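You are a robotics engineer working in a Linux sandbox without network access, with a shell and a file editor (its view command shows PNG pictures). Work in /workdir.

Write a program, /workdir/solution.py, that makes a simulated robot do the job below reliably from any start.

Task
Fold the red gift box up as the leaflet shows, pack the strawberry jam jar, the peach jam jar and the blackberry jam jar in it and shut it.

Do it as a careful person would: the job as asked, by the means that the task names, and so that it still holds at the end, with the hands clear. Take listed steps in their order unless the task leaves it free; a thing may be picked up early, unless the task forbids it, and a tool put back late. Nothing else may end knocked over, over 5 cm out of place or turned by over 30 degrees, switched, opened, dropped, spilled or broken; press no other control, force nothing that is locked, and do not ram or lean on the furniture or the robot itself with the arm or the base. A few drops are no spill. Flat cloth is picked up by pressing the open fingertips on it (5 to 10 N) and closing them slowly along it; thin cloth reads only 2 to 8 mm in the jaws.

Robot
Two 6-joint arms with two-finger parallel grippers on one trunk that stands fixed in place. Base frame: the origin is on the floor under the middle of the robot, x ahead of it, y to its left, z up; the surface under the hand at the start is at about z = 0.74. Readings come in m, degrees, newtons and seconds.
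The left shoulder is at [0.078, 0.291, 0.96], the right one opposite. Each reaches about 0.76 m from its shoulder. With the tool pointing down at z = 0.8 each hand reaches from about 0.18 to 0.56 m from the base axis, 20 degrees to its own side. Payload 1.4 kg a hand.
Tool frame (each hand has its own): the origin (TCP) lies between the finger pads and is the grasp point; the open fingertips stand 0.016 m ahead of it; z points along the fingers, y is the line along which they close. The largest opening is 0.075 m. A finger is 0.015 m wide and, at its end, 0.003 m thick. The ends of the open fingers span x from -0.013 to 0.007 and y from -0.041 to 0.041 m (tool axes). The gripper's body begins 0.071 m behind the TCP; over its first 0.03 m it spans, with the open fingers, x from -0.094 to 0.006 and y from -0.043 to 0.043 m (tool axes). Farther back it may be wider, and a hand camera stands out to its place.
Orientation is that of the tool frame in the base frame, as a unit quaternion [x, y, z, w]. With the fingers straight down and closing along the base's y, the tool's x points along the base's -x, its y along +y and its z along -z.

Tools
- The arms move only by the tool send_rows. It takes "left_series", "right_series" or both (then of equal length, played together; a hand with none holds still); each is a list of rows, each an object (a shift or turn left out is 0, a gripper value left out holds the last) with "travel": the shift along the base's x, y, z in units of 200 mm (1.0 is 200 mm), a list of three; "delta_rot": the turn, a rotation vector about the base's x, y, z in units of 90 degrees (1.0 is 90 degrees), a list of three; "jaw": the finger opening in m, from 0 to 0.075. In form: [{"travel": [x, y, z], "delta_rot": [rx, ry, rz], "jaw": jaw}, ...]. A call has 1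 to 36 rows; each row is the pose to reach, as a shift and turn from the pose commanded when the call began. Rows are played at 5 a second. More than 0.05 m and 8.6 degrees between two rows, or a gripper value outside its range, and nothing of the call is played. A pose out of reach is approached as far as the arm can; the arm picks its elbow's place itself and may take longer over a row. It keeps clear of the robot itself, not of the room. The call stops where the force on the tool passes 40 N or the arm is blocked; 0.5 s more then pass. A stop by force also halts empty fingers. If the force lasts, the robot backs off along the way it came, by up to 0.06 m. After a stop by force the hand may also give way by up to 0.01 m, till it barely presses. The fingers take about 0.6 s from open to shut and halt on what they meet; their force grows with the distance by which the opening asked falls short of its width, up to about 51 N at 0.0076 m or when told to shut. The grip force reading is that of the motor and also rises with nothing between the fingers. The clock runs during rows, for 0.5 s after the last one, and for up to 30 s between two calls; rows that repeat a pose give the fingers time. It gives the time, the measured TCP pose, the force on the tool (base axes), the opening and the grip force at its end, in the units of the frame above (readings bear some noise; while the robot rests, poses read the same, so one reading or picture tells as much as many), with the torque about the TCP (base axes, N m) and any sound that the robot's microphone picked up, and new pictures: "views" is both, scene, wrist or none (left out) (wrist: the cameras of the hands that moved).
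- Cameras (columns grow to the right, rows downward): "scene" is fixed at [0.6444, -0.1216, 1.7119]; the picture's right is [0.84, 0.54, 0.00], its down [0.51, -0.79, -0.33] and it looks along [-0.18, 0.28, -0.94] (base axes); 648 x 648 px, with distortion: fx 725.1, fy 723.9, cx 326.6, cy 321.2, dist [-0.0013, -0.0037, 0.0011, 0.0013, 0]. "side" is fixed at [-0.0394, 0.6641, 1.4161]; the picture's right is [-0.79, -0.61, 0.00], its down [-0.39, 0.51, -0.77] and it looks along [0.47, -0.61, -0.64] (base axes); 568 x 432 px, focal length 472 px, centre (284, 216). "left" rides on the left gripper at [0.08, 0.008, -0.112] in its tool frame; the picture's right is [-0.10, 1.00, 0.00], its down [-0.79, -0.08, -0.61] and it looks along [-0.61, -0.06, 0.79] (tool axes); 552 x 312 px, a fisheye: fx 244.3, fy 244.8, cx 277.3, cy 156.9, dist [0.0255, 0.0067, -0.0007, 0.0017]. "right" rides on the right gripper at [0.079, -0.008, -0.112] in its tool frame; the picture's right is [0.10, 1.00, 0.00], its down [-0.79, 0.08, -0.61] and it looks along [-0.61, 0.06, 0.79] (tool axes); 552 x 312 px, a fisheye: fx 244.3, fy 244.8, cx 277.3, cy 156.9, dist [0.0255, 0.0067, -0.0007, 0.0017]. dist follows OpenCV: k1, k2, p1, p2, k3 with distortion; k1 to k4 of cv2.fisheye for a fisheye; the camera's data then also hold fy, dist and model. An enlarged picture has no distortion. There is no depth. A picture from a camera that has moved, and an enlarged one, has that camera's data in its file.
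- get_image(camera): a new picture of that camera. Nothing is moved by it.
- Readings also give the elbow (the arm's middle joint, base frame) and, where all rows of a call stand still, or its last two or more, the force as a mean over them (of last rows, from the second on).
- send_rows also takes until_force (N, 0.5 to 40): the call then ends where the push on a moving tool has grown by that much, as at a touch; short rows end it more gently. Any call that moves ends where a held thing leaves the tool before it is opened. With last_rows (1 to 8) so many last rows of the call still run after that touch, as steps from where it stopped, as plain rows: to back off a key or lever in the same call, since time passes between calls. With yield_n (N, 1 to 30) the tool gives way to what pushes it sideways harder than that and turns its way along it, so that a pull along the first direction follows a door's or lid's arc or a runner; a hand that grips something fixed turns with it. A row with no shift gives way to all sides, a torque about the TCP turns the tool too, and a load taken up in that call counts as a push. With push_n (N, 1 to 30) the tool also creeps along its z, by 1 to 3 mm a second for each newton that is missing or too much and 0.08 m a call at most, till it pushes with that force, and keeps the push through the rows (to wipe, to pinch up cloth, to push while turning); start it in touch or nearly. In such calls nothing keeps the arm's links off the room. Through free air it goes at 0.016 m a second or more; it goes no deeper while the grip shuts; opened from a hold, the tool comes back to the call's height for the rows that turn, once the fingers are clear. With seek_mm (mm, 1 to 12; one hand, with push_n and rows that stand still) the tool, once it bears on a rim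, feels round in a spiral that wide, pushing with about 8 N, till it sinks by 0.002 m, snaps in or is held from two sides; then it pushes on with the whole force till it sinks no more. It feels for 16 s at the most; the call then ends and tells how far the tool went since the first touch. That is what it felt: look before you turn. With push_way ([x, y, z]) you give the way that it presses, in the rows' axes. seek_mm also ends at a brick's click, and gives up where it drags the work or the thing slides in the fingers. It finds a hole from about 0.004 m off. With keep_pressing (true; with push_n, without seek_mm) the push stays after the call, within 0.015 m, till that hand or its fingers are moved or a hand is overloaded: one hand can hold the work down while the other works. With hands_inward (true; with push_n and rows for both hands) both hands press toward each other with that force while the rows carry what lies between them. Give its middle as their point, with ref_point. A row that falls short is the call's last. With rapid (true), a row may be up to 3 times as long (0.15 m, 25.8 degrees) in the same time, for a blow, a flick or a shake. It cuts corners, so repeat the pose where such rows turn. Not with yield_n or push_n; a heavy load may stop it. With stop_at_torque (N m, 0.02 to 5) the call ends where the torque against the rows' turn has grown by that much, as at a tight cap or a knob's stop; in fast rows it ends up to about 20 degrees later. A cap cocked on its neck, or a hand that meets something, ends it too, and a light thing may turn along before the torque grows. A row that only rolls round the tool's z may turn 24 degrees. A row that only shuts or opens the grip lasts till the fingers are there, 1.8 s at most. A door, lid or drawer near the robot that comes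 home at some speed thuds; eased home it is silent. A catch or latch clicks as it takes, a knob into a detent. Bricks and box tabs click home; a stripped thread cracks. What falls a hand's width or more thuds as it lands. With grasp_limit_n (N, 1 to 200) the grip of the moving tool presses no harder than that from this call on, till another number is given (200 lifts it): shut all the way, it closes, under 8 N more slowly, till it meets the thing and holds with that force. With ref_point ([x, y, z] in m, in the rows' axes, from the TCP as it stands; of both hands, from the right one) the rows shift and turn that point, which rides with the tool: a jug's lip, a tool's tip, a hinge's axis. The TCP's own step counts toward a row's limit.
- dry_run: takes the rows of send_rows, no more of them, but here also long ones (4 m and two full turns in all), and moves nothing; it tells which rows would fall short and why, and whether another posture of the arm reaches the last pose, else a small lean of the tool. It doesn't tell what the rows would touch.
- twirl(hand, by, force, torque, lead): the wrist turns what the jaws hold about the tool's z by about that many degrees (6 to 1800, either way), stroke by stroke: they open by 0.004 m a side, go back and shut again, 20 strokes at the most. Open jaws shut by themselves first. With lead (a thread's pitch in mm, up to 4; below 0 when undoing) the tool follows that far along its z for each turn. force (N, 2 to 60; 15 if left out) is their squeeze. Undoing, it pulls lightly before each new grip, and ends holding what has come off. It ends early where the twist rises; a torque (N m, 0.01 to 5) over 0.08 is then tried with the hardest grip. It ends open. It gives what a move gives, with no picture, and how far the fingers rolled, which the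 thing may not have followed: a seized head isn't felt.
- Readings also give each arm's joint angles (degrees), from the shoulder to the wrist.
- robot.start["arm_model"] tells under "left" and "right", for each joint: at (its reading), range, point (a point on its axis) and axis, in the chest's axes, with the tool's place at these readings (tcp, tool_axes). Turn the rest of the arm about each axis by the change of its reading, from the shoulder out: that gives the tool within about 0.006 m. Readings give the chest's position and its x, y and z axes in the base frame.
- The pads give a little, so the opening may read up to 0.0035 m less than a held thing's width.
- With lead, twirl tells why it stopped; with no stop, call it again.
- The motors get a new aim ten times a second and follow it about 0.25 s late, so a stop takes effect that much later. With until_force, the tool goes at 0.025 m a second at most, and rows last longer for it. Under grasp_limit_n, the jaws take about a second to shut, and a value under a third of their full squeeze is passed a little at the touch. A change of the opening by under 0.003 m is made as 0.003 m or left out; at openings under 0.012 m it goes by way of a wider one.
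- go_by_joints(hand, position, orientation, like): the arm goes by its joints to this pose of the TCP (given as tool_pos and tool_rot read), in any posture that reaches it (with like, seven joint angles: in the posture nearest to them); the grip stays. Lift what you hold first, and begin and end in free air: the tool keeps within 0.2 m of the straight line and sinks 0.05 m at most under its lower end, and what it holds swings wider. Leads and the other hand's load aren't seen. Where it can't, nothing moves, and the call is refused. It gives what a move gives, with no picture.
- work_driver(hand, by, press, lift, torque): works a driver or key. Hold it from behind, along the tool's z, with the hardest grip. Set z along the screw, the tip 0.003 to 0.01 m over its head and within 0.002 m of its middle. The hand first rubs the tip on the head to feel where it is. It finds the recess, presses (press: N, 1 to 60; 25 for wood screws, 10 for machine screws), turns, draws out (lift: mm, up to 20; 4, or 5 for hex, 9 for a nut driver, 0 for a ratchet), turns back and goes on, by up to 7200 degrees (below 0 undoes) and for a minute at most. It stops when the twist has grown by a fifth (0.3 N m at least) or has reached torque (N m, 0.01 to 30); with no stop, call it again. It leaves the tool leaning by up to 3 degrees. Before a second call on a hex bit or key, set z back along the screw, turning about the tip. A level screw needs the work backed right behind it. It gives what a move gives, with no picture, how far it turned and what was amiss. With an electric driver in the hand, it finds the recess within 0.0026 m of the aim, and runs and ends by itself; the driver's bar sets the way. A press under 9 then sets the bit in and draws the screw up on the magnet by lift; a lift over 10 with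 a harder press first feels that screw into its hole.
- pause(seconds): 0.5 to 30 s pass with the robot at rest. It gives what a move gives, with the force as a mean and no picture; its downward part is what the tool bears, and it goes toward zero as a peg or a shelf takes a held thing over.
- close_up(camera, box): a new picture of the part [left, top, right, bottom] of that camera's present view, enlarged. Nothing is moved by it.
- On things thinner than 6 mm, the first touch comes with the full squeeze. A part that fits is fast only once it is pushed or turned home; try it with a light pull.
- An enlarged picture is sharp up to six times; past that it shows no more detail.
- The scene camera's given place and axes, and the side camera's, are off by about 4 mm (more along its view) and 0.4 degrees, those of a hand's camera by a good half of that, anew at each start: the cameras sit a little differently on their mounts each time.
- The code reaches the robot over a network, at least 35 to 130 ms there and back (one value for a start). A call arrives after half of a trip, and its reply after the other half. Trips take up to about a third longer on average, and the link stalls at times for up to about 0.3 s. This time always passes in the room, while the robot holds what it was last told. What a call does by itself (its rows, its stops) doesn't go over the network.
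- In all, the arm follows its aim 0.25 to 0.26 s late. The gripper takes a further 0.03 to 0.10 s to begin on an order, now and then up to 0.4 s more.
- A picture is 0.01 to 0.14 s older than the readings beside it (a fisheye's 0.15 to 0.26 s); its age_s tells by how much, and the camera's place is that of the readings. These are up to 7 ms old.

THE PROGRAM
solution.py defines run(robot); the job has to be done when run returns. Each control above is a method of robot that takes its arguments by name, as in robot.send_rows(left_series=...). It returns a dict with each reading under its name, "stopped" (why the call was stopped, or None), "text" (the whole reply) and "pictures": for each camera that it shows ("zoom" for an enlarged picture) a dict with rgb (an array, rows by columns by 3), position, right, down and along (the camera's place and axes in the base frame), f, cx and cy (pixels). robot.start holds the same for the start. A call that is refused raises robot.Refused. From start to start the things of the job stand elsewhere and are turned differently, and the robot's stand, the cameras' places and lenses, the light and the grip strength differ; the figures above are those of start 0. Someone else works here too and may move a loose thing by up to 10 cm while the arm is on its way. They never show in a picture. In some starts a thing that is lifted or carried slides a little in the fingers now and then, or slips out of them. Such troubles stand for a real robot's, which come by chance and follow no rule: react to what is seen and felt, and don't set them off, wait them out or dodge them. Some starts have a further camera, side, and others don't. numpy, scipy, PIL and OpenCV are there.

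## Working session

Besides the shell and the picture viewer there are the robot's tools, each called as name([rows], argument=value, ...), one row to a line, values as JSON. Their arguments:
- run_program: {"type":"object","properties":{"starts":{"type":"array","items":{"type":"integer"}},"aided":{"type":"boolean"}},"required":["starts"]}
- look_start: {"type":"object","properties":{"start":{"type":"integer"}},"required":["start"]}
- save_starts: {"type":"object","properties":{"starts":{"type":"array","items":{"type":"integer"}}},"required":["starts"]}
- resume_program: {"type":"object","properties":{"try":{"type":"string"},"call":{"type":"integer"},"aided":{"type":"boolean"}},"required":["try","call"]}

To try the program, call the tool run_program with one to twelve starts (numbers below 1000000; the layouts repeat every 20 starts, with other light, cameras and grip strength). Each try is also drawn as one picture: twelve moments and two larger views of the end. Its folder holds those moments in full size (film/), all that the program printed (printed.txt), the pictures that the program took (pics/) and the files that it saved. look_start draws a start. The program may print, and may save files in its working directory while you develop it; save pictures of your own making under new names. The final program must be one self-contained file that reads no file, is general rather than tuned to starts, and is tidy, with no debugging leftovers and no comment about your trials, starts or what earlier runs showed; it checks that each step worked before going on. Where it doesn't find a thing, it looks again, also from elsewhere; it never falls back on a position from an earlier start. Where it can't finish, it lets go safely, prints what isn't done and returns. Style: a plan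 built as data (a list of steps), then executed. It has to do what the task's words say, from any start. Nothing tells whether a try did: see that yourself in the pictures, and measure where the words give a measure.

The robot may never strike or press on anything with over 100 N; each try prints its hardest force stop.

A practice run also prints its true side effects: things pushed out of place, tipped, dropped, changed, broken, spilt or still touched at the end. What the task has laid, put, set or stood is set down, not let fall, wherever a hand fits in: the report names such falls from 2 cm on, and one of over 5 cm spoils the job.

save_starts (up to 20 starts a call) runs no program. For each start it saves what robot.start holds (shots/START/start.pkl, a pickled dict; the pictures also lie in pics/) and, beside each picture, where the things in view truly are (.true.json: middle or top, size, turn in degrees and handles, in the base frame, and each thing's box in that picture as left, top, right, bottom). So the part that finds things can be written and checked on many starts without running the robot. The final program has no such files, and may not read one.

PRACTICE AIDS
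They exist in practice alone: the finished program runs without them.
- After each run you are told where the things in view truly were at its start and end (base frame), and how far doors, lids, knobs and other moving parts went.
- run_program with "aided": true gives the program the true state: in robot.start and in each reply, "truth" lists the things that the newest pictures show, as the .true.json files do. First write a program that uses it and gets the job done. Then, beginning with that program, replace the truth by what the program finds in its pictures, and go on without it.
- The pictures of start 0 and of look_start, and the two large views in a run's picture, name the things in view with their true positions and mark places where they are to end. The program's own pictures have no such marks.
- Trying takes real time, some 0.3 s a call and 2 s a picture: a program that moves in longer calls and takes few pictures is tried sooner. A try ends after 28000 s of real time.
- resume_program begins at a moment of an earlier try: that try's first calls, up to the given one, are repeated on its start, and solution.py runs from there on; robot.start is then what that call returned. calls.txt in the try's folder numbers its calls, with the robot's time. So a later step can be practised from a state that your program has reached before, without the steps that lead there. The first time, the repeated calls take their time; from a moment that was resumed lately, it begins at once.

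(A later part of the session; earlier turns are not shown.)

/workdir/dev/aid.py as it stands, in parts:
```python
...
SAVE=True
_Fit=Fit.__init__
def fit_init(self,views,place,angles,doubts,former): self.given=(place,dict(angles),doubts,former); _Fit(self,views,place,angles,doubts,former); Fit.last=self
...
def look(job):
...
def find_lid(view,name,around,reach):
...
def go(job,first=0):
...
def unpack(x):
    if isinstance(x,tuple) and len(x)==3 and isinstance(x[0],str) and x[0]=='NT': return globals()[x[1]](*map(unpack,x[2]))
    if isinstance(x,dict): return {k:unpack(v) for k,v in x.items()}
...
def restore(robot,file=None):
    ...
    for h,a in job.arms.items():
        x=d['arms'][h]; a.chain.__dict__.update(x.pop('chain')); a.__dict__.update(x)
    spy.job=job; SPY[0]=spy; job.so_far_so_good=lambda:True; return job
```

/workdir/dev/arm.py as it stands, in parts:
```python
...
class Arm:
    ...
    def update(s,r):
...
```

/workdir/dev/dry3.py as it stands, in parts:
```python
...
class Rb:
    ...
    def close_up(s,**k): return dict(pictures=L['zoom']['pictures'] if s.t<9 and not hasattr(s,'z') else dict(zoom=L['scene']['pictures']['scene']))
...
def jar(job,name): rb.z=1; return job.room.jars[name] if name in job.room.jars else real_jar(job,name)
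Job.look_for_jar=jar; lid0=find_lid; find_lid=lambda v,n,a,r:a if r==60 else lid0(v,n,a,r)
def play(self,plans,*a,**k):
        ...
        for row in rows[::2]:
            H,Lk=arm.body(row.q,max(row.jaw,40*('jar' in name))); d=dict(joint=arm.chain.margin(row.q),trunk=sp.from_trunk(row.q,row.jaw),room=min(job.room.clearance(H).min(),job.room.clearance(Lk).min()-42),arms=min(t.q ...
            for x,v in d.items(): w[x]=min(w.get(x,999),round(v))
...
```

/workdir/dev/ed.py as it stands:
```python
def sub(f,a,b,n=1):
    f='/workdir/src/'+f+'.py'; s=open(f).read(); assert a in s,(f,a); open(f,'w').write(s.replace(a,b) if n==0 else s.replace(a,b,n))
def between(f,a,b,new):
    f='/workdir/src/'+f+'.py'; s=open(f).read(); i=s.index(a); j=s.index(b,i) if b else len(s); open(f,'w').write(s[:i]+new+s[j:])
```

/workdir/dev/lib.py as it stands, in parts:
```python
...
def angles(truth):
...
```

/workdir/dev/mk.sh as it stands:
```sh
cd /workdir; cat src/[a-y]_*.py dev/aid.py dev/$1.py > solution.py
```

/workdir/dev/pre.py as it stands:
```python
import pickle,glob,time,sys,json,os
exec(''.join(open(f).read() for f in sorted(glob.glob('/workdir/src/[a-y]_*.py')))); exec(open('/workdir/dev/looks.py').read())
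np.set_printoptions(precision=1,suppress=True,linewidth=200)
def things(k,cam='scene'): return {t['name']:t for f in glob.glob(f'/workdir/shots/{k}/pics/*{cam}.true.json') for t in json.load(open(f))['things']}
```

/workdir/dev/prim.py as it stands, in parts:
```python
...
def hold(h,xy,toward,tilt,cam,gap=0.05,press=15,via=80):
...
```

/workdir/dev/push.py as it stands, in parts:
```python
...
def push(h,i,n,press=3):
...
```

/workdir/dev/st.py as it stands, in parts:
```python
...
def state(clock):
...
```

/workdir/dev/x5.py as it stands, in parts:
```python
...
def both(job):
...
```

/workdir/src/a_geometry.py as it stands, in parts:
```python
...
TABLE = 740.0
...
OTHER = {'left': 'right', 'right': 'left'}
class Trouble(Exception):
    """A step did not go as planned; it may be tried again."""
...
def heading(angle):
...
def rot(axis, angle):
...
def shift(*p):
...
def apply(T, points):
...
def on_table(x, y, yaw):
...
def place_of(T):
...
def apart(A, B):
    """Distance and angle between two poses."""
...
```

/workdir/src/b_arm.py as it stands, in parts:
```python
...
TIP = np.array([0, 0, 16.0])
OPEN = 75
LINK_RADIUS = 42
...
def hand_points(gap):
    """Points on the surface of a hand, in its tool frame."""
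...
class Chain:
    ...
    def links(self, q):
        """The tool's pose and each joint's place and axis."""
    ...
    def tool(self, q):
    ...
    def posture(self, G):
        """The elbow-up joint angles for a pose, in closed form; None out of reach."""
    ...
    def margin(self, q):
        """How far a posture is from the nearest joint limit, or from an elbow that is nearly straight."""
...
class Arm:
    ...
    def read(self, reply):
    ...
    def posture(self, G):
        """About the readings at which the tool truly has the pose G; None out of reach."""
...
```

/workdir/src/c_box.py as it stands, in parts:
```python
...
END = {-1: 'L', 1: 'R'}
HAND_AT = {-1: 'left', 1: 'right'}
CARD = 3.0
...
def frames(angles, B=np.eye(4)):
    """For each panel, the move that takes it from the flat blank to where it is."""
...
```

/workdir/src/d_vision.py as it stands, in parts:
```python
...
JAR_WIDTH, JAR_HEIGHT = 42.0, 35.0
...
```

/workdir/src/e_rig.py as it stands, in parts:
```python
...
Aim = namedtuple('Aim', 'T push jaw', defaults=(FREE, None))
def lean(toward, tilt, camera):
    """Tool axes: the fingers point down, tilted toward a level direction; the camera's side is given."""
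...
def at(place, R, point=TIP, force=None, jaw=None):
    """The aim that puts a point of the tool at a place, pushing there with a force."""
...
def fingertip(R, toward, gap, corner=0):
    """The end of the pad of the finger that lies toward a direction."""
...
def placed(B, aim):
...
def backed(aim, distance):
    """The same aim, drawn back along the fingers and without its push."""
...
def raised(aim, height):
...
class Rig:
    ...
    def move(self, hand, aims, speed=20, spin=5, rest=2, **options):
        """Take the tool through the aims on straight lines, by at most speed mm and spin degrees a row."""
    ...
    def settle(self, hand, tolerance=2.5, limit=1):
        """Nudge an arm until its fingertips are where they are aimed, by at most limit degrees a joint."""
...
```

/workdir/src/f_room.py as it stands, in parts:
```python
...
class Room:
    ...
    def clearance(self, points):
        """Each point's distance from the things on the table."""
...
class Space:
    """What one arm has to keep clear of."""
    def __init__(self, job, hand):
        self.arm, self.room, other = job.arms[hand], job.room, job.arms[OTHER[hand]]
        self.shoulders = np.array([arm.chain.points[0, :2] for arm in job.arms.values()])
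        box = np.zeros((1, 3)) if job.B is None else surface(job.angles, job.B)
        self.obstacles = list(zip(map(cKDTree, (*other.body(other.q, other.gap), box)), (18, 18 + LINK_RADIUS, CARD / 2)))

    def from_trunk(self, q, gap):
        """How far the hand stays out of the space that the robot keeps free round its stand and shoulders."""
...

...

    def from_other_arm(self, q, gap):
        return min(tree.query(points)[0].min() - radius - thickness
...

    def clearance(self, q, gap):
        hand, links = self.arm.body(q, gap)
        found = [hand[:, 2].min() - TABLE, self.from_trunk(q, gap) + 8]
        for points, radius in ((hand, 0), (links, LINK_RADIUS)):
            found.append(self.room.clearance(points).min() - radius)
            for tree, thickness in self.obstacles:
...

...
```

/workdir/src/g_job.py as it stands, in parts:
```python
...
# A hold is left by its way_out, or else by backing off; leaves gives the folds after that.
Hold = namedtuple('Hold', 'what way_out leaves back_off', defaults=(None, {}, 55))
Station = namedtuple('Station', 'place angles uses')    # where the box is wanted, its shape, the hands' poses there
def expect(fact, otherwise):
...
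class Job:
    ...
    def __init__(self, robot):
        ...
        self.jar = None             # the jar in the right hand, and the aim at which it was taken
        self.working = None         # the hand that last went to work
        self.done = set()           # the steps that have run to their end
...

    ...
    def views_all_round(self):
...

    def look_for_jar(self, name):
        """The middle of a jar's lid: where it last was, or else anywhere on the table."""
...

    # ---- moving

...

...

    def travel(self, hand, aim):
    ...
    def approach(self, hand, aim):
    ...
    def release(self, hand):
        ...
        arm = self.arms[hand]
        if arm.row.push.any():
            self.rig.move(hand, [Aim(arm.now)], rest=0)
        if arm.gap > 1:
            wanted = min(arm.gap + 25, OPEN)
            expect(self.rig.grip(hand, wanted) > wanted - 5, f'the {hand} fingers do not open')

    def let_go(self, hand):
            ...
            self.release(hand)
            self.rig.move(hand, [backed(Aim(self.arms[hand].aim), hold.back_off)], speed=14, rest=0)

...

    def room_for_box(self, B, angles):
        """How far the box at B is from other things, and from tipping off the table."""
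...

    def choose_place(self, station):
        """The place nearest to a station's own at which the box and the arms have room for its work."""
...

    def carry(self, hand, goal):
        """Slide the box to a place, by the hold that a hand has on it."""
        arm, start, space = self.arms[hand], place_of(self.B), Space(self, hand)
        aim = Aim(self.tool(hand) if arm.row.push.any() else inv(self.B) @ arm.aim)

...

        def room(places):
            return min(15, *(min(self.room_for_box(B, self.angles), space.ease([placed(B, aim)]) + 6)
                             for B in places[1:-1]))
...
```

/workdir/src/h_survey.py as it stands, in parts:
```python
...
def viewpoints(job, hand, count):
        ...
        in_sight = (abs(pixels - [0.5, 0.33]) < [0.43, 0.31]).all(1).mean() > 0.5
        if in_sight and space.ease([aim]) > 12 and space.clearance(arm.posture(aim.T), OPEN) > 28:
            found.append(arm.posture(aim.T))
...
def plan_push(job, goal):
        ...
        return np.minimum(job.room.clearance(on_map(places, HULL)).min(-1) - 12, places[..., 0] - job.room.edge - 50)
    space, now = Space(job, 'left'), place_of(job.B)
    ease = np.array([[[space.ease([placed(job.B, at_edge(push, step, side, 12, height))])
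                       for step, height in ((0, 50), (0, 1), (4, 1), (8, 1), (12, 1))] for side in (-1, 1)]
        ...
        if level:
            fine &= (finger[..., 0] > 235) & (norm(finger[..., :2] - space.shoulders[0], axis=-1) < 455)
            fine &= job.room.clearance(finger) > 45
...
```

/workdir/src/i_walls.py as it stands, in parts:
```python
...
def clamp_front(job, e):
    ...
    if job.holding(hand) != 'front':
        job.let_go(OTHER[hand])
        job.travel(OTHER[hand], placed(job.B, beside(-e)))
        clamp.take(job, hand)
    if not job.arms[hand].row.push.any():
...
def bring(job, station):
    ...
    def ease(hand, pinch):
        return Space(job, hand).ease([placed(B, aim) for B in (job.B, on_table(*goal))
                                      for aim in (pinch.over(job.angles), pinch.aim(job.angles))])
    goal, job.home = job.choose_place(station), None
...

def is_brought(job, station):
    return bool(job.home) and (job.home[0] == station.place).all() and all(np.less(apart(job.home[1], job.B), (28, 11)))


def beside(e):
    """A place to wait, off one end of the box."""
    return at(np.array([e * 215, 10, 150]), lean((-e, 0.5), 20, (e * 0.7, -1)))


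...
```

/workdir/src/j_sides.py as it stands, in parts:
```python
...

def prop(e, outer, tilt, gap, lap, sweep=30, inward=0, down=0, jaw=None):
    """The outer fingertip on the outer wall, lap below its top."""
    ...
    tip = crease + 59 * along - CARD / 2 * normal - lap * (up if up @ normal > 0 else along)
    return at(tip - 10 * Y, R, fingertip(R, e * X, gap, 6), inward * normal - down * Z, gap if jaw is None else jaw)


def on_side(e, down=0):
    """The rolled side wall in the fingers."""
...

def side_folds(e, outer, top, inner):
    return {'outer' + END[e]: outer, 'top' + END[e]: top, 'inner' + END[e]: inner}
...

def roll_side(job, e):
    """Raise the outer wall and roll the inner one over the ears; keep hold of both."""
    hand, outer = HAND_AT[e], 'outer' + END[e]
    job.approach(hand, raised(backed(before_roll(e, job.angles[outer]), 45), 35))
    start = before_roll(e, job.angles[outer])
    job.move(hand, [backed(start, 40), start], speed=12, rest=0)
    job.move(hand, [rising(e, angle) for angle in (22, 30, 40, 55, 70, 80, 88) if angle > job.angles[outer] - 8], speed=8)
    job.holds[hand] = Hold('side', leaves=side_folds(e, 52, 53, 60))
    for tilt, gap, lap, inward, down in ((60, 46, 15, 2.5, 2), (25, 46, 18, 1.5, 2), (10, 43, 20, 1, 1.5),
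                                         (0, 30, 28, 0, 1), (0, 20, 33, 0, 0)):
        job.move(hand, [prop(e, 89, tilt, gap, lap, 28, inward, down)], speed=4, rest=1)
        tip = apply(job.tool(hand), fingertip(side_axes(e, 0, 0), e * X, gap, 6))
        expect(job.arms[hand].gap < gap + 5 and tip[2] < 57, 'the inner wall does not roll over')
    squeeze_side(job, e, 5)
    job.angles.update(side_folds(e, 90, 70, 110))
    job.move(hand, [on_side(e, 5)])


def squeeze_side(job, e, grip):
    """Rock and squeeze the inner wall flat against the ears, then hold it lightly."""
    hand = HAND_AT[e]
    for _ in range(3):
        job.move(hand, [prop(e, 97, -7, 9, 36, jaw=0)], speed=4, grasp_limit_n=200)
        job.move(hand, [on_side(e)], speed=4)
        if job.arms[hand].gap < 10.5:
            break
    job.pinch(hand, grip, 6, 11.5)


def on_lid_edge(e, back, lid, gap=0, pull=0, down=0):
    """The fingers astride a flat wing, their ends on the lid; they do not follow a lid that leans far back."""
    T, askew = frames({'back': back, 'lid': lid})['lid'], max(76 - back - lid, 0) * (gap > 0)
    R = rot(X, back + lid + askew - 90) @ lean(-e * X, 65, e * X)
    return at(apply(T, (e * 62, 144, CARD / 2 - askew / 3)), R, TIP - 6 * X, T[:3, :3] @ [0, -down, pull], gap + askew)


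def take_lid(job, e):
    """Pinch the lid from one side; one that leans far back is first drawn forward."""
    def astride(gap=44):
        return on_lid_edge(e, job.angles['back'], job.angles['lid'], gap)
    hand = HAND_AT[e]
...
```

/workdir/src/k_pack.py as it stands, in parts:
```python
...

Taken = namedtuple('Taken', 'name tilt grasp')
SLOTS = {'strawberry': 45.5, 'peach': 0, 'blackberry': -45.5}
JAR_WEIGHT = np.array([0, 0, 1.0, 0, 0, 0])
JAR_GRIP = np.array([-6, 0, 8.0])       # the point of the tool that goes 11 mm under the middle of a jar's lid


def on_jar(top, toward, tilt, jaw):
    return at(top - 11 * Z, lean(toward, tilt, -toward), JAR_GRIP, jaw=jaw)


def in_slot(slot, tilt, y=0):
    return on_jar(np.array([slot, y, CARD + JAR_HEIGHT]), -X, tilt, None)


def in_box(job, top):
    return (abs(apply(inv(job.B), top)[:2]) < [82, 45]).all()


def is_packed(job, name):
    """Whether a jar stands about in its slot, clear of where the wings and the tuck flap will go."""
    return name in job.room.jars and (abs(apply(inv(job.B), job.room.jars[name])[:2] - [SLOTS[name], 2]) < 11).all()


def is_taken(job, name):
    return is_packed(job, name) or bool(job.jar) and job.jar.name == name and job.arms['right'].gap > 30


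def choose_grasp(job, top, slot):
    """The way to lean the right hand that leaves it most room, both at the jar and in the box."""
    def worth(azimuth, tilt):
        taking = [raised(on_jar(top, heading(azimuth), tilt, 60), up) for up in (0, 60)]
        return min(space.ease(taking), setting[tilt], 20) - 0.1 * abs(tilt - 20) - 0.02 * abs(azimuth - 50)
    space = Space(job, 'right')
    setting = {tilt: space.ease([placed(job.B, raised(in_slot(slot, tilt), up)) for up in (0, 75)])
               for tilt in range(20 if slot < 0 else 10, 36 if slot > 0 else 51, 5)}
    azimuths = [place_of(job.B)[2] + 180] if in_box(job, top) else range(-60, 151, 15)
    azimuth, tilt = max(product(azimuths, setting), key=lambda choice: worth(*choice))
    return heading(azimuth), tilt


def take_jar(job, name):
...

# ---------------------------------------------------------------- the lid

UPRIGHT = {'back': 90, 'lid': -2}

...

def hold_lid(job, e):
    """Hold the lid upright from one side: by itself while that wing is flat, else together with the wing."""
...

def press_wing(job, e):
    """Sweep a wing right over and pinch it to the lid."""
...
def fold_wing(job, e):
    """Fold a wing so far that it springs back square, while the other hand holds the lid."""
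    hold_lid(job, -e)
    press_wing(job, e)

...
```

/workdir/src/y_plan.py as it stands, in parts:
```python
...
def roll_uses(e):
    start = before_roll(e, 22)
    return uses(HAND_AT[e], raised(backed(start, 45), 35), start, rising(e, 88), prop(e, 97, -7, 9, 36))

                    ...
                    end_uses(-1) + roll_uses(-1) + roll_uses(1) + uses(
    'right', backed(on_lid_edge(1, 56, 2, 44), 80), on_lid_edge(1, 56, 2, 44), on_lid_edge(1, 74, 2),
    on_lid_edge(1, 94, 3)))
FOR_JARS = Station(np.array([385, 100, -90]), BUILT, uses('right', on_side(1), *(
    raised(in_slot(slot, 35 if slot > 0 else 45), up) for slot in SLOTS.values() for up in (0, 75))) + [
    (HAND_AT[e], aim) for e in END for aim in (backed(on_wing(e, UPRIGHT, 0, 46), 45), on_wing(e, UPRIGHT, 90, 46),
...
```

```bash
cd /workdir; cat > /tmp/t1.py <<'E'
exec(open('/workdir/dev/st.py').read())
job=state('1093.7'); print(job.room.jars, job.room.edge)
top=job.room.jars.pop('strawberry'); sp=Space(job,'right'); arm=job.arms['right']
tw,tilt=choose_grasp(job,top,45.5); print(np.degrees(np.arctan2(tw[1],tw[0])),tilt)
for up in (55,40,20,0):
    a=raised(on_jar(top,tw,tilt,60),up); q=arm.posture(a.T); P=apply(arm.chain.tool(q),hand_points(60))
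    st=np.hypot(np.maximum(P[:,0]-155,0),np.maximum(P[:,2]-895,0))-18; k=st.argmin()
    print(up,q,sp.ease([a]),sp.from_trunk(q,60),P[k],hand_points(60)[k],arm.chain.tool(q)[:3,3],a.T[:3,3]); print(arm.chain.links(q)[1][2:])
for az in range(-60,181,15):
    print(az,[round(sp.ease([raised(on_jar(top,heading(az),t,60),u) for u in (0,60)])) for t in range(10,40,5)])
E
python3 /tmp/t1.py; ls dev
```

```text
{'peach': array([ 288.5, -214. ,  779. ]), 'blackberry': array([ 363., -223.,  779.]), 'strawberry': array([ 214.5, -205.5,  779. ])} 145
90.0 20
55 [ 27.7 -15.  152.5  30.4  72.3 -59.9] -4.855769292318428 -9.855769292318428 [ 163.1 -227.7  890.9] [  6.  57. -68.] [ 222.6 -198.4  831.6] [ 214.5 -213.9  828.5]
[[  16.9 -322.3 1214.8]
 [ 202.8 -224.9 1074.8]
 [ 250.8 -199.8 1010.7]
 [ 217.9 -204.8  969.6]]
40 [ 27.7 -12.  154.6  25.2  72.3 -59.8] -4.925729935169954 -9.925729935169954 [ 163.1 -227.7  875.8] [  6.  57. -68.] [ 222.5 -198.4  816.5] [ 214.5 -213.9  813.5]
[[  28.7 -316.1 1218. ]
 [ 202.7 -224.8 1059.7]
 [ 250.7 -199.7  995.7]
 [ 217.9 -204.8  954.5]]
20 [ 27.7  -7.2 157.2  17.9  72.3 -59.8] -5.018002014995432 -10.018002014995432 [ 163.  -227.6  855.8] [  6.  57. -68.] [ 222.5 -198.3  796.5] [ 214.5 -213.9  793.5]
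[[  47.9 -306.1 1221.6]
 [ 202.6 -224.8 1039.7]
 [ 250.6 -199.6  975.6]
 [ 217.8 -204.8  934.5]]
0 [ 27.8  -1.5 159.3  10.1  72.3 -59.8] -5.110791857200354 -10.110791857200354 [ 162.9 -227.6  835.7] [  6.  57. -68.] [ 222.4 -198.3  776.4] [ 214.5 -213.9  773.5]
[[  71.2 -293.8 1223.7]
 [ 202.5 -224.8 1019.6]
 [ 250.5 -199.6  955.6]
 [ 217.7 -204.7  914.4]]
-60 [-13, -13, -13, -13, -13, -13]
-45 [-13, -13, -13, -13, -13, -13]
-30 [-13, -13, -13, -13, -13, -13]
-15 [-13, -13, -13, -13, -13, -13]
0 [-13, -13, -13, -13, -13, -13]
15 [-23, -29, -33, -37, -39, -41]
30 [-30, -38, -46, -52, -58, -62]
45 [-30, -39, -46, -52, -57, -61]
60 [-17, -22, -25, -27, -28, -29]
75 [-10, -11, -13, -13, -13, -13]
90 [-6, -5, -5, -5, -5, -5]
105 [-13, -13, -13, -13, -13, -13]
120 [-13, -13, -13, -13, -13, -13]
135 [-13, -13, -13, -13, -13, -13]
150 [-13, -13, -13, -13, -14, -19]
165 [-13, -15, -19, -23, -26, -30]
180 [-26, -29, -32, -35, -38, -40]
aid.py
aid_old.py
an
arm.py
box.py
c1.py
c_box_old.py
cal10.pkl
conv.py
d_vision_old.py
dist.py
dry.py
dry2.py
dry3.py
e1.py
e10.py
e11.py
e12.py
e13.py
e14.py
e15.py
e16.py
e17.py
e18.py
e19.py
e2.py
e20.py
e21.py
e22.py
e23.py
e24.py
e25.py
e26.py
e27.py
e28.py
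e29.py
e3.py
e30.py
e31.py
e32.py
e33.py
e4.py
e5.py
e6.py
e7.py
e8.py
e9.py
ease.py
ed.py
from.sh
head.py
lib.py
log.sh
looks.py
mk.sh
mock.py
mock2.py
mont.py
old2
ortho.png
pre.py
prim.py
push.py
st.py
state
t_cal.py
t_cal2.py
t_cal3.py
t_cal4.py
t_find.py
t_fing.py
t_fing2.py
t_fing3.py
t_look.py
t_room.py
x1.py
x2.py
x3.py
x4.py
x5.py
x6.py
```

```bash
cd /workdir; cat > /tmp/t1.py <<'E'
exec(open('/workdir/dev/st.py').read())
job=state('1093.7'); sp=Space(job,'right'); arm=job.arms['right']
top=job.room.jars.pop('strawberry')
for az in range(105,181,10):
    print(az,[round(sp.ease([raised(on_jar(top,heading(az),t,56),u) for u in (0,60)])) for t in range(30,65,5)], (arm.posture(on_jar(top,heading(az),45,56).T)))
print(place_of(job.B))
for slot in (49,0,-49): print(slot,[round(sp.ease([placed(job.B,raised(in_slot(slot,t,y),u)) for u,y in ((0,0),(75,-48))])) for t in range(10,65,5)])
for k in range(20):
    T=things(k); print(k,[ (n[:5],round(t['centre'][0]*1e3),round(t['centre'][1]*1e3)) for n,t in T.items() if 'jam' in n])
E
python3 /tmp/t1.py
```

```text
105 [-13, -12, -10, -8, -7, -5, -10] [   3.6   13.   154.    22.    46.3 -104.8]
115 [-13, -13, -12, -9, -6, -12, -19] [   5.    17.5  148.1   31.2   48.5 -116.1]
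125 [-13, -13, -12, -8, -14, -20, -26] [   7.    21.5  142.6   39.    51.4 -125.9]
135 [-13, -13, -11, -16, -22, -27, -32] [   9.3   24.9  137.7   45.5   54.9 -134.4]
145 [-13, -14, -19, -24, -28, -33, -37] [  12.    27.9  133.4   51.    58.8 -141.9]
155 [-18, -22, -27, -31, -34, -38, -42] [  14.9   30.4  129.5   55.6   63.  -148.5]
165 [-26, -30, -33, -37, -40, -43, -46] [  17.9   32.4  126.3   59.3   67.3 -154.5]
175 [-34, -37, -39, -42, -44, -47, -49] [  21.1   34.1  123.5   62.3   71.7 -160. ]
[383.   95.5 -83.8]
49 [34, 40, 47, 52, 57, 59, 55, 51, 46, 42, 38]
0 [13, 24, 32, 40, 46, 52, 57, 53, 49, 45, 41]
-49 [-99, -15, 11, 22, 31, 39, 45, 51, 52, 48, 45]
0 [('straw', 351, -158), ('peach', 424, -141), ('black', 497, -125)]
1 [('straw', 284, -89), ('peach', 358, -79), ('black', 432, -69)]
2 [('straw', 418, -182), ('peach', 493, -178), ('black', 568, -173)]
3 [('straw', 330, -213), ('peach', 405, -214), ('black', 480, -215)]
4 [('straw', 367, -110), ('peach', 440, -95), ('black', 514, -80)]
5 [('straw', 297, -133), ('peach', 371, -143), ('black', 445, -153)]
6 [('straw', 396, -100), ('peach', 470, -92), ('black', 545, -83)]
7 [('straw', 318, -261), ('peach', 393, -263), ('black', 468, -264)]
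8 [('straw', 373, -76), ('peach', 448, -77), ('black', 523, -79)]
9 [('straw', 297, -247), ('peach', 372, -246), ('black', 447, -246)]
10 [('straw', 284, -252), ('peach', 357, -235), ('black', 430, -218)]
11 [('straw', 234, -225), ('peach', 308, -237), ('black', 382, -249)]
12 [('straw', 293, -234), ('peach', 367, -243), ('black', 442, -252)]
13 [('straw', 361, -75), ('peach', 436, -77), ('black', 511, -78)]
14 [('straw', 338, -121), ('peach', 412, -129), ('black', 487, -138)]
15 [('straw', 285, -108), ('peach', 359, -120), ('black', 433, -133)]
16 [('straw', 463, -161), ('peach', 538, -172), ('black', 612, -182)]
17 [('straw', 226, -198), ('peach', 300, -206), ('black', 375, -215)]
18 [('straw', 346, -77), ('peach', 419, -91), ('black', 493, -105)]
19 [('straw', 359, -157), ('peach', 433, -147), ('black', 507, -136)]
```

```bash
cd /workdir; cat > /tmp/e1.py <<'E'
exec(open('/workdir/dev/ed.py').read())
sub('j_sides',"def prop(e, outer, tilt, gap, lap, sweep=30,","def prop(e, outer, tilt, gap, lap, sweep=35,")
sub('j_sides',"    return at(tip - 10 * Y, R, fingertip(R, e * X, gap, 6), inward","    return at(tip - 9 * Y, R, fingertip(R, e * X, gap, 6), inward")
between('j_sides',"def on_side(","def side_folds(",'''def on_side(e, down=0, rock=0):
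    """The rolled side wall in the fingers, which may be rocked inward."""
    return prop(e, 90 + rock, -rock, 9, 36, down=down, jaw=0)


''')
between('j_sides',"def roll_side(",None,'''def roll_side(job, e):
    """Raise the outer wall and roll the inner one over the ears; keep hold of both."""
    hand, outer = HAND_AT[e], 'outer' + END[e]
    job.approach(hand, raised(backed(before_roll(e, job.angles[outer]), 45), 35))
    start, unrolled = before_roll(e, job.angles[outer]), prop(e, 52, 10, OPEN, 8)
    job.holds[hand] = Hold('side', [prop(e, 85, 5, 40, 25), unrolled, backed(unrolled, 70)], side_folds(e, 52, 53, 60))
    job.move(hand, [backed(start, 40), start], speed=12, rest=0)
    job.move(hand, [rising(e, angle) for angle in (22, 30, 40, 55, 70, 80, 88) if angle > job.angles[outer] - 8], speed=8)
    for tilt, gap, lap, sweep, inward, down in ((60, 46, 15, 28, 2.5, 2), (25, 46, 18, 35, 1.5, 2), (10, 43, 20, 37, 1, 1.5),
                                                (0, 30, 28, 36, 0, 1), (0, 20, 33, 35, 0, 0)):
        job.move(hand, [prop(e, 89, tilt, gap, lap, sweep, inward, down)], speed=4, rest=1)
        tip = apply(job.tool(hand), fingertip(side_axes(e, 0, 0), e * X, gap, 6))
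        expect(job.arms[hand].gap < gap + 5 and tip[2] < 59, 'the inner wall does not roll over')


def squeeze_side(job, e):
    """Squeeze the inner wall flat against the ears; rock it to and fro while its tab catches on the base."""
    hand = HAND_AT[e]
    for _ in range(4):
        job.move(hand, [on_side(e, rock=7)], speed=4, grasp_limit_n=200)
        if job.arms[hand].gap < 10.5:
            break
        job.move(hand, [on_side(e)], speed=4)


def lock_side(job, e, clicks):
    """Draw the inner wall down in a light grip until its tab clicks into the slot; keep hold of it."""
    hand = HAND_AT[e]
    for (grip, down), rock in product(((7, 11), (4, 13), (10, 15), (6, 15)), (7, 0)):
        if rock and job.rig.clicks == clicks:
            squeeze_side(job, e)
            job.pinch(hand, grip, 6, 14)
        if job.rig.clicks == clicks:
            job.move(hand, [on_side(e, down, rock)], speed=4, rest=4)
    expect(job.rig.clicks > clicks, 'the tab did not click')
    job.holds[hand] = Hold('side')
    note_locked(job, e)
    job.move(hand, [on_side(e, 8)], speed=4, rest=0)
    job.rig.grip(hand, 0, 33, rows=2)


def note_locked(job, e):
    folds = {**side_folds(e, 90, 84, 96), 'front': 89, 'back': 89, 'front ear' + END[e]: 90, 'back ear' + END[e]: 90}
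    job.angles.update(folds)
    job.locked |= set(folds)


def is_locked(job, e):
    """Whether a side wall has clicked, or is seen to stay rolled in with no hand on it."""
    outer = 'outer' + END[e]
    if HAND_AT[e] not in job.holds and min(job.seen.get(outer, 0), job.angles[outer]) > 82:
        note_locked(job, e)
    return outer in job.locked


def on_lid_edge(e, back, lid, gap=0, pull=0, down=0):
    """The fingers astride a flat wing, their ends on the lid; they do not follow a lid that leans far back."""
    T, askew = frames({'back': back, 'lid': lid})['lid'], max(76 - back - lid, 0) * (gap > 0)
    R = rot(X, back + lid + askew - 90) @ lean(-e * X, 65, e * X)
    return at(apply(T, (e * 62, 144, CARD / 2 - askew / 3)), R, TIP - 6 * X, T[:3, :3] @ [0, -down, pull], gap + askew)


def lid_hold(job, e):
    """The hold on the lid, which is left where the lid will stay by itself."""
    back = 89 if job.locked else 74
    way_out = [on_lid_edge(e, back, 0), on_lid_edge(e, back, 0, 40)]
    return Hold('lid', [*way_out, backed(way_out[-1], 92)], {'back': back, 'lid': 0})


def hold_lid(job, e):
    """Pinch the lid from one side, stand it and the back wall upright, and hold the box down by it."""
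    def astride(gap=44):
        return on_lid_edge(e, job.angles['back'], job.angles['lid'], gap)
    hand = HAND_AT[e]
    job.approach(hand, backed(astride(), 80))
    job.holds[hand] = lid_hold(job, e)
    job.move(hand, [backed(astride(), 72), astride()], speed=12, rest=0)
    back = max(job.angles['back'], 76 - job.angles['lid'])
    job.angles['back'] = back
    job.move(hand, [astride(14)], speed=7)
    job.pinch(hand, 30)
    lid, pull = (0, 0) if job.locked else (2, 1.5)
    job.move(hand, [on_lid_edge(e, back + t * (90 - back), lid, 0, t * pull, 6) for t in (0.2, 0.4, 0.6, 0.8, 1)], speed=6)
    job.angles.update(back=88, lid=2 * lid)


def build_side(job, e):
    """Roll a side wall in and lock it.  The first locks only while the back wall is held upright."""
    other, first, clicks = HAND_AT[-e], not job.locked, job.rig.clicks
    if first:
        job.let_go(HAND_AT[e])
        hold_lid(job, -e)
    elif job.holding(other) != 'side':
        clamp_front(job, -e)
    roll_side(job, e)
    lock_side(job, e, clicks)
    if first:
        job.holds[other] = lid_hold(job, -e)


''')
sub('y_plan',"prop(e, 97, -7, 9, 36))","on_side(e, rock=7))")
sub('y_plan',"""backed(on_lid_edge(1, 56, 2, 44), 80), on_lid_edge(1, 56, 2, 44), on_lid_edge(1, 74, 2),
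    on_lid_edge(1, 94, 3)))""","""backed(on_lid_edge(1, 56, 2, 44), 80), on_lid_edge(1, 56, 2, 44), on_lid_edge(1, 74, 2),
    on_lid_edge(1, 90, 2)))""")
sub('y_plan',"""    raised(in_slot(slot, 35 if slot > 0 else 45), up) for slot in SLOTS.values() for up in (0, 75))) + [""",
"""    aim for x in SLOTS.values() for aim in into_box(x, 0, 35 if x > 20 else 45)[::4])) + [""")
sub('g_job',"""        if arm.row.push.any():
            self.rig.move(hand, [Aim(arm.now)], rest=0)
        if arm.gap""","""        if arm.row.push.any():
            with suppress(Trouble):
                self.rig.move(hand, [Aim(arm.now)], rest=0)
        if arm.gap""")
sub('g_job',"""            self.rig.move(hand, [backed(Aim(self.arms[hand].aim), hold.back_off)], speed=14, rest=0)""",
"""            self.rig.move(hand, [backed(Aim(self.arms[hand].aim), 55)], speed=14, rest=0)""")
sub('g_job',"'what way_out leaves back_off', defaults=(None, {}, 55))","'what way_out leaves', defaults=(None, {}))")
sub('g_job',"""        self.working = None         # the hand""","""        self.packed = {}            # the middles of the lids of the jars in the box, in the box frame
        self.working = None         # the hand""")
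between('g_job',"    def look_for_jar(","    # ---- moving",'''    def note_jar(self, name, top):
        """Remember where a jar's lid is: a jar in the box goes where the box goes."""
        inside = apply(inv(self.B), top)
        if self.locked and (abs(inside[:2]) < [82, 45]).all():
            self.packed[name] = inside
        else:
            self.room.jars[name] = top

    def forget_jar(self, name):
        """Gives where the jar was thought to be, or None."""
        return apply(self.B, self.packed.pop(name)) if name in self.packed else self.room.jars.pop(name, None)

    def look_for_jar(self, name):
        """Search the table for a jar."""
        self.forget_jar(name)
        for view in self.views_all_round():
            top = find_lid(view, name, np.array([420, 0, TABLE + 4 + JAR_HEIGHT]), 550)
            if top is not None:
                closer = find_lid(self.close_up(top + [[70, 70, 0], [-70, -70, 0], [70, -70, 0], [-70, 70, 0]]), name, top, 45)
                if closer is not None or view.is_on_hand:
                    return self.note_jar(name, top if closer is None else closer)
        raise Trouble(f'the {name} jam jar is not in sight')

''')
between('g_job',"    def choose_place(","    def carry(",'''    def room_for_work(self, station, B, enough=-np.inf):
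        """The least room that box and arms have for a station's work at B; gives up once it is less than enough."""
        least = min(8, self.room_for_box(B, station.angles) * 2 - 16)
        for hand, aim in station.uses:
            if least > enough:
                least = min(least, ease(self.arms[hand], self.room, [placed(B, aim)]))
        return least

    def choose_place(self, station):
        """The place nearest to a station's own at which there is room for its work."""
        offsets = np.array(list(product(range(-60, 61, 10), range(-60, 76, 15), (-10, -5, 0, 5, 10))))
        costs = norm(offsets * [0.06, 0.04, 0.25], axis=1)
        best, best_worth = None, -np.inf
        for k in np.argsort(costs):
            place = station.place + offsets[k]
            worth = self.room_for_work(station, on_table(*place), best_worth + costs[k]) - costs[k]
            if worth > best_worth:
                best, best_worth = place, worth
            if 8 - costs[k] < best_worth:
                break
        return best

''')
sub('g_job',"ease(self.arms[hand], self.room, [placed(B, aim)])","self.ease(hand, [placed(B, aim)])")
sub('g_job',"""    def room_for_box(self""",'''    def ease(self, hand, aims):
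        """The least room (mm, or degrees of a joint) that an arm has at these aims, box and other arm aside."""
        arm, least = self.arms[hand], np.inf
        for aim in aims:
            q, gap = arm.posture(aim.T), aim.jaw or 0
            if q is None:
                return -99
            points, wrist = apply(aim.T, hand_points(round(gap))[::2]), arm.chain.links(q)[1][3:]
            least = min(least, arm.chain.margin(q), self.from_trunk(hand, q, gap) + 5,
                        self.room.clearance(points).min() - 3, self.room.clearance(wrist).min() - LINK_RADIUS + 5)
        return least

    def from_trunk(self, hand, q, gap):
        """How far a hand stays out of the space that the robot keeps free round its stand and shoulders."""
        points = apply(self.arms[hand].chain.tool(q), hand_points(round(gap)))
        shoulders = [arm.chain.points[0, :2] for arm in self.arms.values()]
        stand = np.hypot(np.maximum(points[:, 0] - 155, 0), np.maximum(points[:, 2] - 895, 0)) - 18
        columns = np.hypot(cdist(points[:, :2], shoulders).min(1), np.maximum(points[:, 2] - 1050, 0)) - 100
        return min(stand.min(), columns.min())

    def room_for_box(self''')
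between('f_room',"    def from_trunk(","    def from_other_arm(","")
sub('f_room',"""        self.arm, self.room, other = job.arms[hand], job.room, job.arms[OTHER[hand]]
        self.shoulders = np.array([arm.chain.points[0, :2] for arm in job.arms.values()])
""","""        self.job, self.arm, other = job, job.arms[hand], job.arms[OTHER[hand]]
""")
sub('f_room',"self.from_trunk(q, gap) + 8]","self.job.from_trunk(self.arm.side, q, gap) + 8]")
sub('f_room',"found.append(self.room.clearance(points)","found.append(self.job.room.clearance(points)")
sub('g_job',"arm, start, space = self.arms[hand], place_of(self.B), Space(self, hand)","arm, start = self.arms[hand], place_of(self.B)")
sub('g_job',"space.ease([placed(B, aim)]) + 6","self.ease(hand, [placed(B, aim)]) + 6")
sub('h_survey',"space.ease([aim]) > 12","job.ease(hand, [aim]) > 12")
sub('h_survey',"space, now = Space(job, 'left'), place_of(job.B)","shoulder, now = job.arms['left'].chain.points[0, :2], place_of(job.B)")
sub('h_survey',"space.ease([placed(job.B, at_edge","job.ease('left', [placed(job.B, at_edge")
sub('h_survey',"space.shoulders[0]","shoulder")
sub('i_walls',"""        return Space(job, hand).ease([placed(B, aim) for B in (job.B, on_table(*goal))
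                                      for aim""","""        return job.ease(hand, [placed(B, aim) for B in (job.B, on_table(*goal))
                               for aim""")
between('i_walls',"def is_brought(","def beside(",'''def is_brought(job, station):
    """Whether the box has been brought to a station, and is still about there or has room enough where it is."""
    if not job.home or (job.home[0] != station.place).any():
        return False
    return all(np.less(apart(job.home[1], job.B), (28, 11))) or job.room_for_work(station, job.B, 0) > 0


''')
between('k_pack',"Taken = ","# ---------------------------------------------------------------- the lid",'''Taken = namedtuple('Taken', 'name tilt grasp')
SLOTS = {'strawberry': 48, 'peach': 2, 'blackberry': -44}
JAR_WEIGHT = np.array([0, 0, 1.0, 0, 0, 0])
JAR_GRIP = np.array([-6, 0, 8.0])       # the point of the tool that goes 11 mm under the middle of a jar's lid


def on_jar(top, toward, tilt, jaw, roll=0):
    return at(top - 11 * Z, rot(toward, roll) @ lean(toward, tilt, -toward), JAR_GRIP, jaw=jaw)


def into_box(x, y, tilt, jaw=None):
    """The way down to a place in the box.  It comes in over the front wall, so as to pass under the tuck flap."""
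    return [on_jar(np.array([x, side, CARD + JAR_HEIGHT + up]), -X, tilt, jaw)
            for side, up in ((-48, 80), (-17, 74), (-14, 42), (y - 4, 22), (y, 0))]


def is_packed(job, name):
    """Whether a jar stands about in its slot, clear of where the wings and the tuck flap will go."""
    if name not in job.packed:
        return False
    x, y, _ = job.packed[name]
    return abs(x - SLOTS[name]) < 14 and abs(x) < 55.5 and -16 < y < 20


def is_taken(job, name):
    return is_packed(job, name) or bool(job.jar) and job.jar.name == name and job.arms['right'].gap > 30


def way_to_jar(job, name, top):
    """The tilt, and the aims down to a jar, that leave the right hand most room both there and in the box."""
    def way(azimuth, tilt, roll):
        return [raised(on_jar(top, heading(azimuth), tilt, 58, roll), up) for up in (55, 8, 0)]

    def worth(azimuth, tilt, roll):
        room = min(job.ease('right', way(azimuth, tilt, roll)[::2]), setting[tilt], 20)
        return room - 0.1 * abs(tilt - 20) - 0.02 * abs(azimuth - 50) - 0.9 * abs(roll)
    slot, (x, y, _) = SLOTS[name], apply(inv(job.B), top)
    setting = {tilt: job.ease('right', [placed(job.B, aim) for aim in into_box(slot, 0, tilt)[::4]])
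               for tilt in range(25 if slot < 0 else 15, 31 if slot > 20 else 51, 5)}
    if abs(x) < 82 and abs(y) < 45:
        tilt = 30 if x < -20 else 20
        return tilt, [placed(job.B, aim) for aim in into_box(x, np.clip(y, -8, 4), tilt, 56)]
    choice = max(product(range(-60, 151, 15), setting, (0, -9, 9)), key=lambda choice: worth(*choice))
    return choice[1], way(*choice)


def take_jar(job, name):
    """Go to where a jar was seen, look again from there, take it by its lid and lift it."""
    hand = 'right'
    arm, job.jar = job.arms[hand], None
    arm.cargo = arm.cargo[:0]
    job.let_go(hand)
    for _ in range(4):
        if name not in job.packed and name not in job.room.jars:
            job.look_for_jar(name)
        top = job.forget_jar(name)
        tilt, way = way_to_jar(job, name, top)
        job.note_jar(name, top)
        job.travel(hand, way[0])
        job.forget_jar(name)
        seen = find_lid(job.view(hand), name, top, 120)
        if seen is not None:
            job.note_jar(name, seen)
            if norm(seen - top) < 9:
                break
    else:
        raise Trouble(f'the {name} jam jar does not stay put')
    way = [placed(shift(0.7 * (seen - top)), aim) for aim in way]
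    job.rig.move(hand, way[1:], speed=12)
    job.rig.settle(hand)
    job.forget_jar(name)
    job.pinch(hand, 30, 36, 45)
    job.jar = Taken(name, tilt, way[-1]._replace(jaw=None))
    arm.cargo = apply(inv(arm.now), [seen + JAR_WIDTH / 2 * heading(a) - JAR_HEIGHT * Z for a in range(0, 360, 30)])
    job.rig.move(hand, [Aim(aim.T, JAR_WEIGHT) for aim in way[-2::-1]], speed=15, rest=0)


def drop_off(job, way):
    """Let go of a jar that stands, and go back the way that led down."""
    arm, job.jar = job.arms['right'], None
    arm.cargo = arm.cargo[:0]
    job.rig.grip('right', 49)
    job.rig.move('right', way[-2::-1], speed=14)


def set_jar(job, name):
    """Stand the jar that is in the fingers in its slot, and see that it is there."""
    hand, tilt = 'right', job.jar.tilt
    x = max(min([SLOTS[name], *(top[0] - 46 for top in job.packed.values() if top[0] > SLOTS[name])]), -51)
    way = into_box(x, -3, tilt)
    job.park('left')
    job.approach(hand, way[0])
    aside = [Aim(aim.T, JAR_WEIGHT) for aim in into_box(x - 5 * bool(job.packed), -3, tilt)]
    job.move(hand, aside[:3], speed=12)
    expect(job.arms[hand].gap > 30, f'the {name} jam jar slipped out of the fingers')
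    job.move(hand, [aside[3], placed(shift(0, 0, 5), aside[4]), raised(way[4], -2)], speed=6)
    job.rig.settle(hand, 4)
    drop_off(job, [placed(job.B, aim) for aim in way])
    job.look()
    view = job.view(hand)
    for other in {name, *job.packed}:
        top = find_lid(view, other, apply(job.B, (0, 0, CARD + JAR_HEIGHT)), 75)
        if top is not None:
            job.note_jar(other, top)
    expect(name in job.packed, f'the {name} jam jar is not seen in the box')


def put_back(job):
    """Stand a jar that is still in the fingers where it was taken from."""
    if job.jar and job.arms['right'].gap > 30:
        way = [raised(job.jar.grasp, up) for up in (60, 8, -3)]
        job.travel('right', way[0])
        job.rig.move('right', way[1:], speed=8)
        drop_off(job, way)


''')
between('k_pack',"def hold_lid(","def press_wing(","")
sub('k_pack',"""    hold_lid(job, -e)
    press_wing(job, e)""","""    if HAND_AT[-e] not in job.holds:
        (press_wing if job.angles.get('wing' + END[-e], 0) > 45 else hold_lid)(job, -e)
    press_wing(job, e)""")
sub('k_pack',"UPRIGHT = {'back': 90, 'lid': -2}","UPRIGHT = {'back': 90, 'lid': 0}")
E
python3 /tmp/e1.py; grep -n "space\.\|Space(" src/*.py | cut -c1-170; sed -i 's/sp.from_trunk(row.q,row.jaw)/job.from_trunk(h,row.q,row.jaw)/; s/^def jar(job,name).*/def jar(job,name): rb.z=1; return real_jar(job,name)/; s/find_lid=lambda v,n,a,r:a if r==60 else lid0(v,n,a,r)/find_lid=lambda v,n,a,r:a if r==120 else apply(rb.job.B,[SLOTS[n],0,38]) if r==75 else lid0(v,n,a,r)/' dev/dry3.py; sed -i 's/^_Fit=Fit.__init__/_Job=Job.__init__\ndef job_init(s,robot): _Job(s,robot); getattr(robot,"r",robot).job=s\nJob.__init__=job_init\n_Fit=Fit.__init__/' dev/aid.py; sed -i "s/return globals()\[x\[1\]\](\*map(unpack,x\[2\]))/return globals()[x[1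]](*list(map(unpack,x[2]))[:len(globals()[x[1]]._fields)])/" dev/aid.py; sed -i "s/a.__dict__.update(x)\$/a.__dict__.update(x); a.__dict__.setdefault('squeeze',0)/" dev/aid.py; sh dev/mk.sh x2; for s in 13 17 16; do S=$s python3 dev/dry3.py 2>&1 | tail -4 | cut -c1-900; done
```

```text
src/g_job.py:142:        if OTHER[hand] not in self.holds and Space(self, hand).from_other_arm(q, arm.gap) < 15:
src/g_job.py:144:        route = Space(self, hand).route(arm.row.q, arm.solve(aim.T, q), arm.gap)
src/g_job.py:207:                elif hand in self.holds or Space(self, hand).clearance(arm.q, arm.gap) < 10:
src/h_survey.py:21:    arm, space, lens = job.arms[hand], Space(job, hand), View(job.robot.start['pictures'][hand])
src/h_survey.py:30:        if in_sight and job.ease(hand, [aim]) > 12 and space.clearance(arm.posture(aim.T), OPEN) > 28:
src/h_survey.py:48:        job.rig.swing({hand: Space(job, hand).route(arm.row.q, q, OPEN)}, rest=3)
finished
6work_through/take_jar r {'room': 0}; 6take_jar/pinch r {'room': 1}; 7fold_wing/hold_lid l {'arms': -17}; 7hold_lid/pinch l {'arms': -15}; 
1[379.234.-7.] 2[395.160.-24.] 3[374.225.-90.] 4[384.202.-89.] 6[385.115.-80.]
sim 664 s, cpu 19 s
finished
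2work_through/raise_back l {'trunk': -3}; 6take_jar/travel r {'trunk': -18}; 6work_through/take_jar r {'trunk': -18, 'room': 0}; 6take_jar/pinch r {'trunk': -18, 'room': 1}; 6approach/travel r {'trunk': 0}; 7fold_wing/hold_lid l {'arms': -17}; 7hold_lid/pinch l {'arms': -15}; 7approach/travel r {'arms': -1}; 
1[334.198.-6.] 2[355.145.-14.] 3[374.225.-90.] 4[373.202.-89.] 6[385.85.-90.]
sim 676 s, cpu 21 s
finished
1work_through/lift_flap l {'joint': 0}; 6work_through/take_jar r {'room': 0}; 6take_jar/pinch r {'room': 1}; 7fold_wing/hold_lid l {'arms': -17}; 7hold_lid/pinch l {'arms': -15}; 7approach/travel r {'arms': -1}; 
1[437.143.-43.] 2[395.160.-24.] 3[384.225.-90.] 4[383.202.-89.] 6[385.85.-90.]
sim 632 s, cpu 15 s
```

```bash
cd /workdir; cat > /tmp/e1.py <<'E'
exec(open('/workdir/dev/ed.py').read())
sub('j_sides',"""    hand = HAND_AT[e]
    job.approach(hand, backed(astride(), 80))""","""    hand = HAND_AT[e]
    stand_by(job, -e)
    job.approach(hand, backed(astride(), 80))""")
sub('j_sides',"""        job.let_go(HAND_AT[e])
        hold_lid""","""        hold_lid""")
sub('i_walls',"""        job.let_go(OTHER[hand])
        job.travel(OTHER[hand], placed(job.B, beside(-e)))
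""","""        stand_by(job, -e)
""")
between('i_walls',"def beside(","# -------------",'''def stand_by(job, e):
    """Have a hand wait off its end of the box."""
    job.let_go(HAND_AT[e])
    job.travel(HAND_AT[e], placed(job.B, at(np.array([e * 215, 10, 150]), lean((-e, 0.5), 20, (e * 0.7, -1)))))


''')
E
python3 /tmp/e1.py; cat > /tmp/t1.py <<'E'
exec(open('/workdir/dev/st.py').read())
job=state('1093.7'); arm=job.arms['right']
top=job.room.jars.pop('strawberry'); t=time.time()
tilt,way=way_to_jar(job,'strawberry',top); print(tilt,way[0].T[:3,:3].round(2),job.ease('right',way),time.time()-t)
E
python3 /tmp/t1.py; grep -n "^##\|TROUBLE\|UNFIN\|MARK" runs/084_start16/log.txt | head -12 | cut -c1-200; sed -n '/## 1 move/,/## 1 lift/p' runs/084_start16/log.txt | cut -c1-200;sh dev/mk.sh x2; for s in 13 16; do S=$s python3 dev/dry3.py 2>&1 | tail -4 | cut -c1-900; done
```

```text
20 [[-0.  -1.   0. ]
 [-0.9  0.   0.3]
 [-0.3  0.  -0.9]] -4.111475801213373 0.5007214546203613
1:## 0 find the blank and the jars False
9:## 0 calibrate the right arm [472. 194. -76.]
10:## 0 calibrate the left arm [472. 194. -76.]
11:MARK  48 87.2
12:## 1 move the box to where the hands can work on it [472. 194. -76.]
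18:TROUBLE the box did not get to where it is wanted bring/expect
19:MARK  64 112.4
20:## 1 lift the front wall off the table [439. 144. -43.]
32:TROUBLE out of the left arm's reach lift_flap/move/move/solve
35:MARK  84 140.1
36:## 1 fold the front wall up [437. 142. -43.]
49:MARK  102 177.1
## 1 move the box to where the hands can work on it [472. 194. -76.]
49 99s push_blank/travel l(-185,55,40) e(1,2,-1) g0.0
52 101s bring/push_blank l(-186,53,8) e(-1,-2,-1) g0.0
53 102s bring/push_blank l(-185,53,1) e(-1,-1,1) g0.0
54 108s bring/push_blank l(-186,45,-0) e(0,3,-0) g0.0 box 40,-44,33,1,0
55 110s bring/push_blank l(-183,50,34) e(3,3,-1) g0.0 box 40,-44,33,1,0
TROUBLE the box did not get to where it is wanted bring/expect
MARK  64 112.4
## 1 lift the front wall off the table [439. 144. -43.]
finished
6work_through/take_jar r {'room': 0}; 6take_jar/pinch r {'room': 1}; 
1[379.234.-7.] 2[395.160.-24.] 3[374.225.-90.] 4[384.202.-89.] 6[385.115.-80.]
sim 666 s, cpu 18 s
finished
1work_through/lift_flap l {'joint': 0}; 6work_through/take_jar r {'room': 0}; 6take_jar/pinch r {'room': 1}; 
1[437.143.-43.] 2[395.160.-24.] 3[384.225.-90.] 4[383.202.-89.] 6[385.85.-90.]
sim 636 s, cpu 15 s
```

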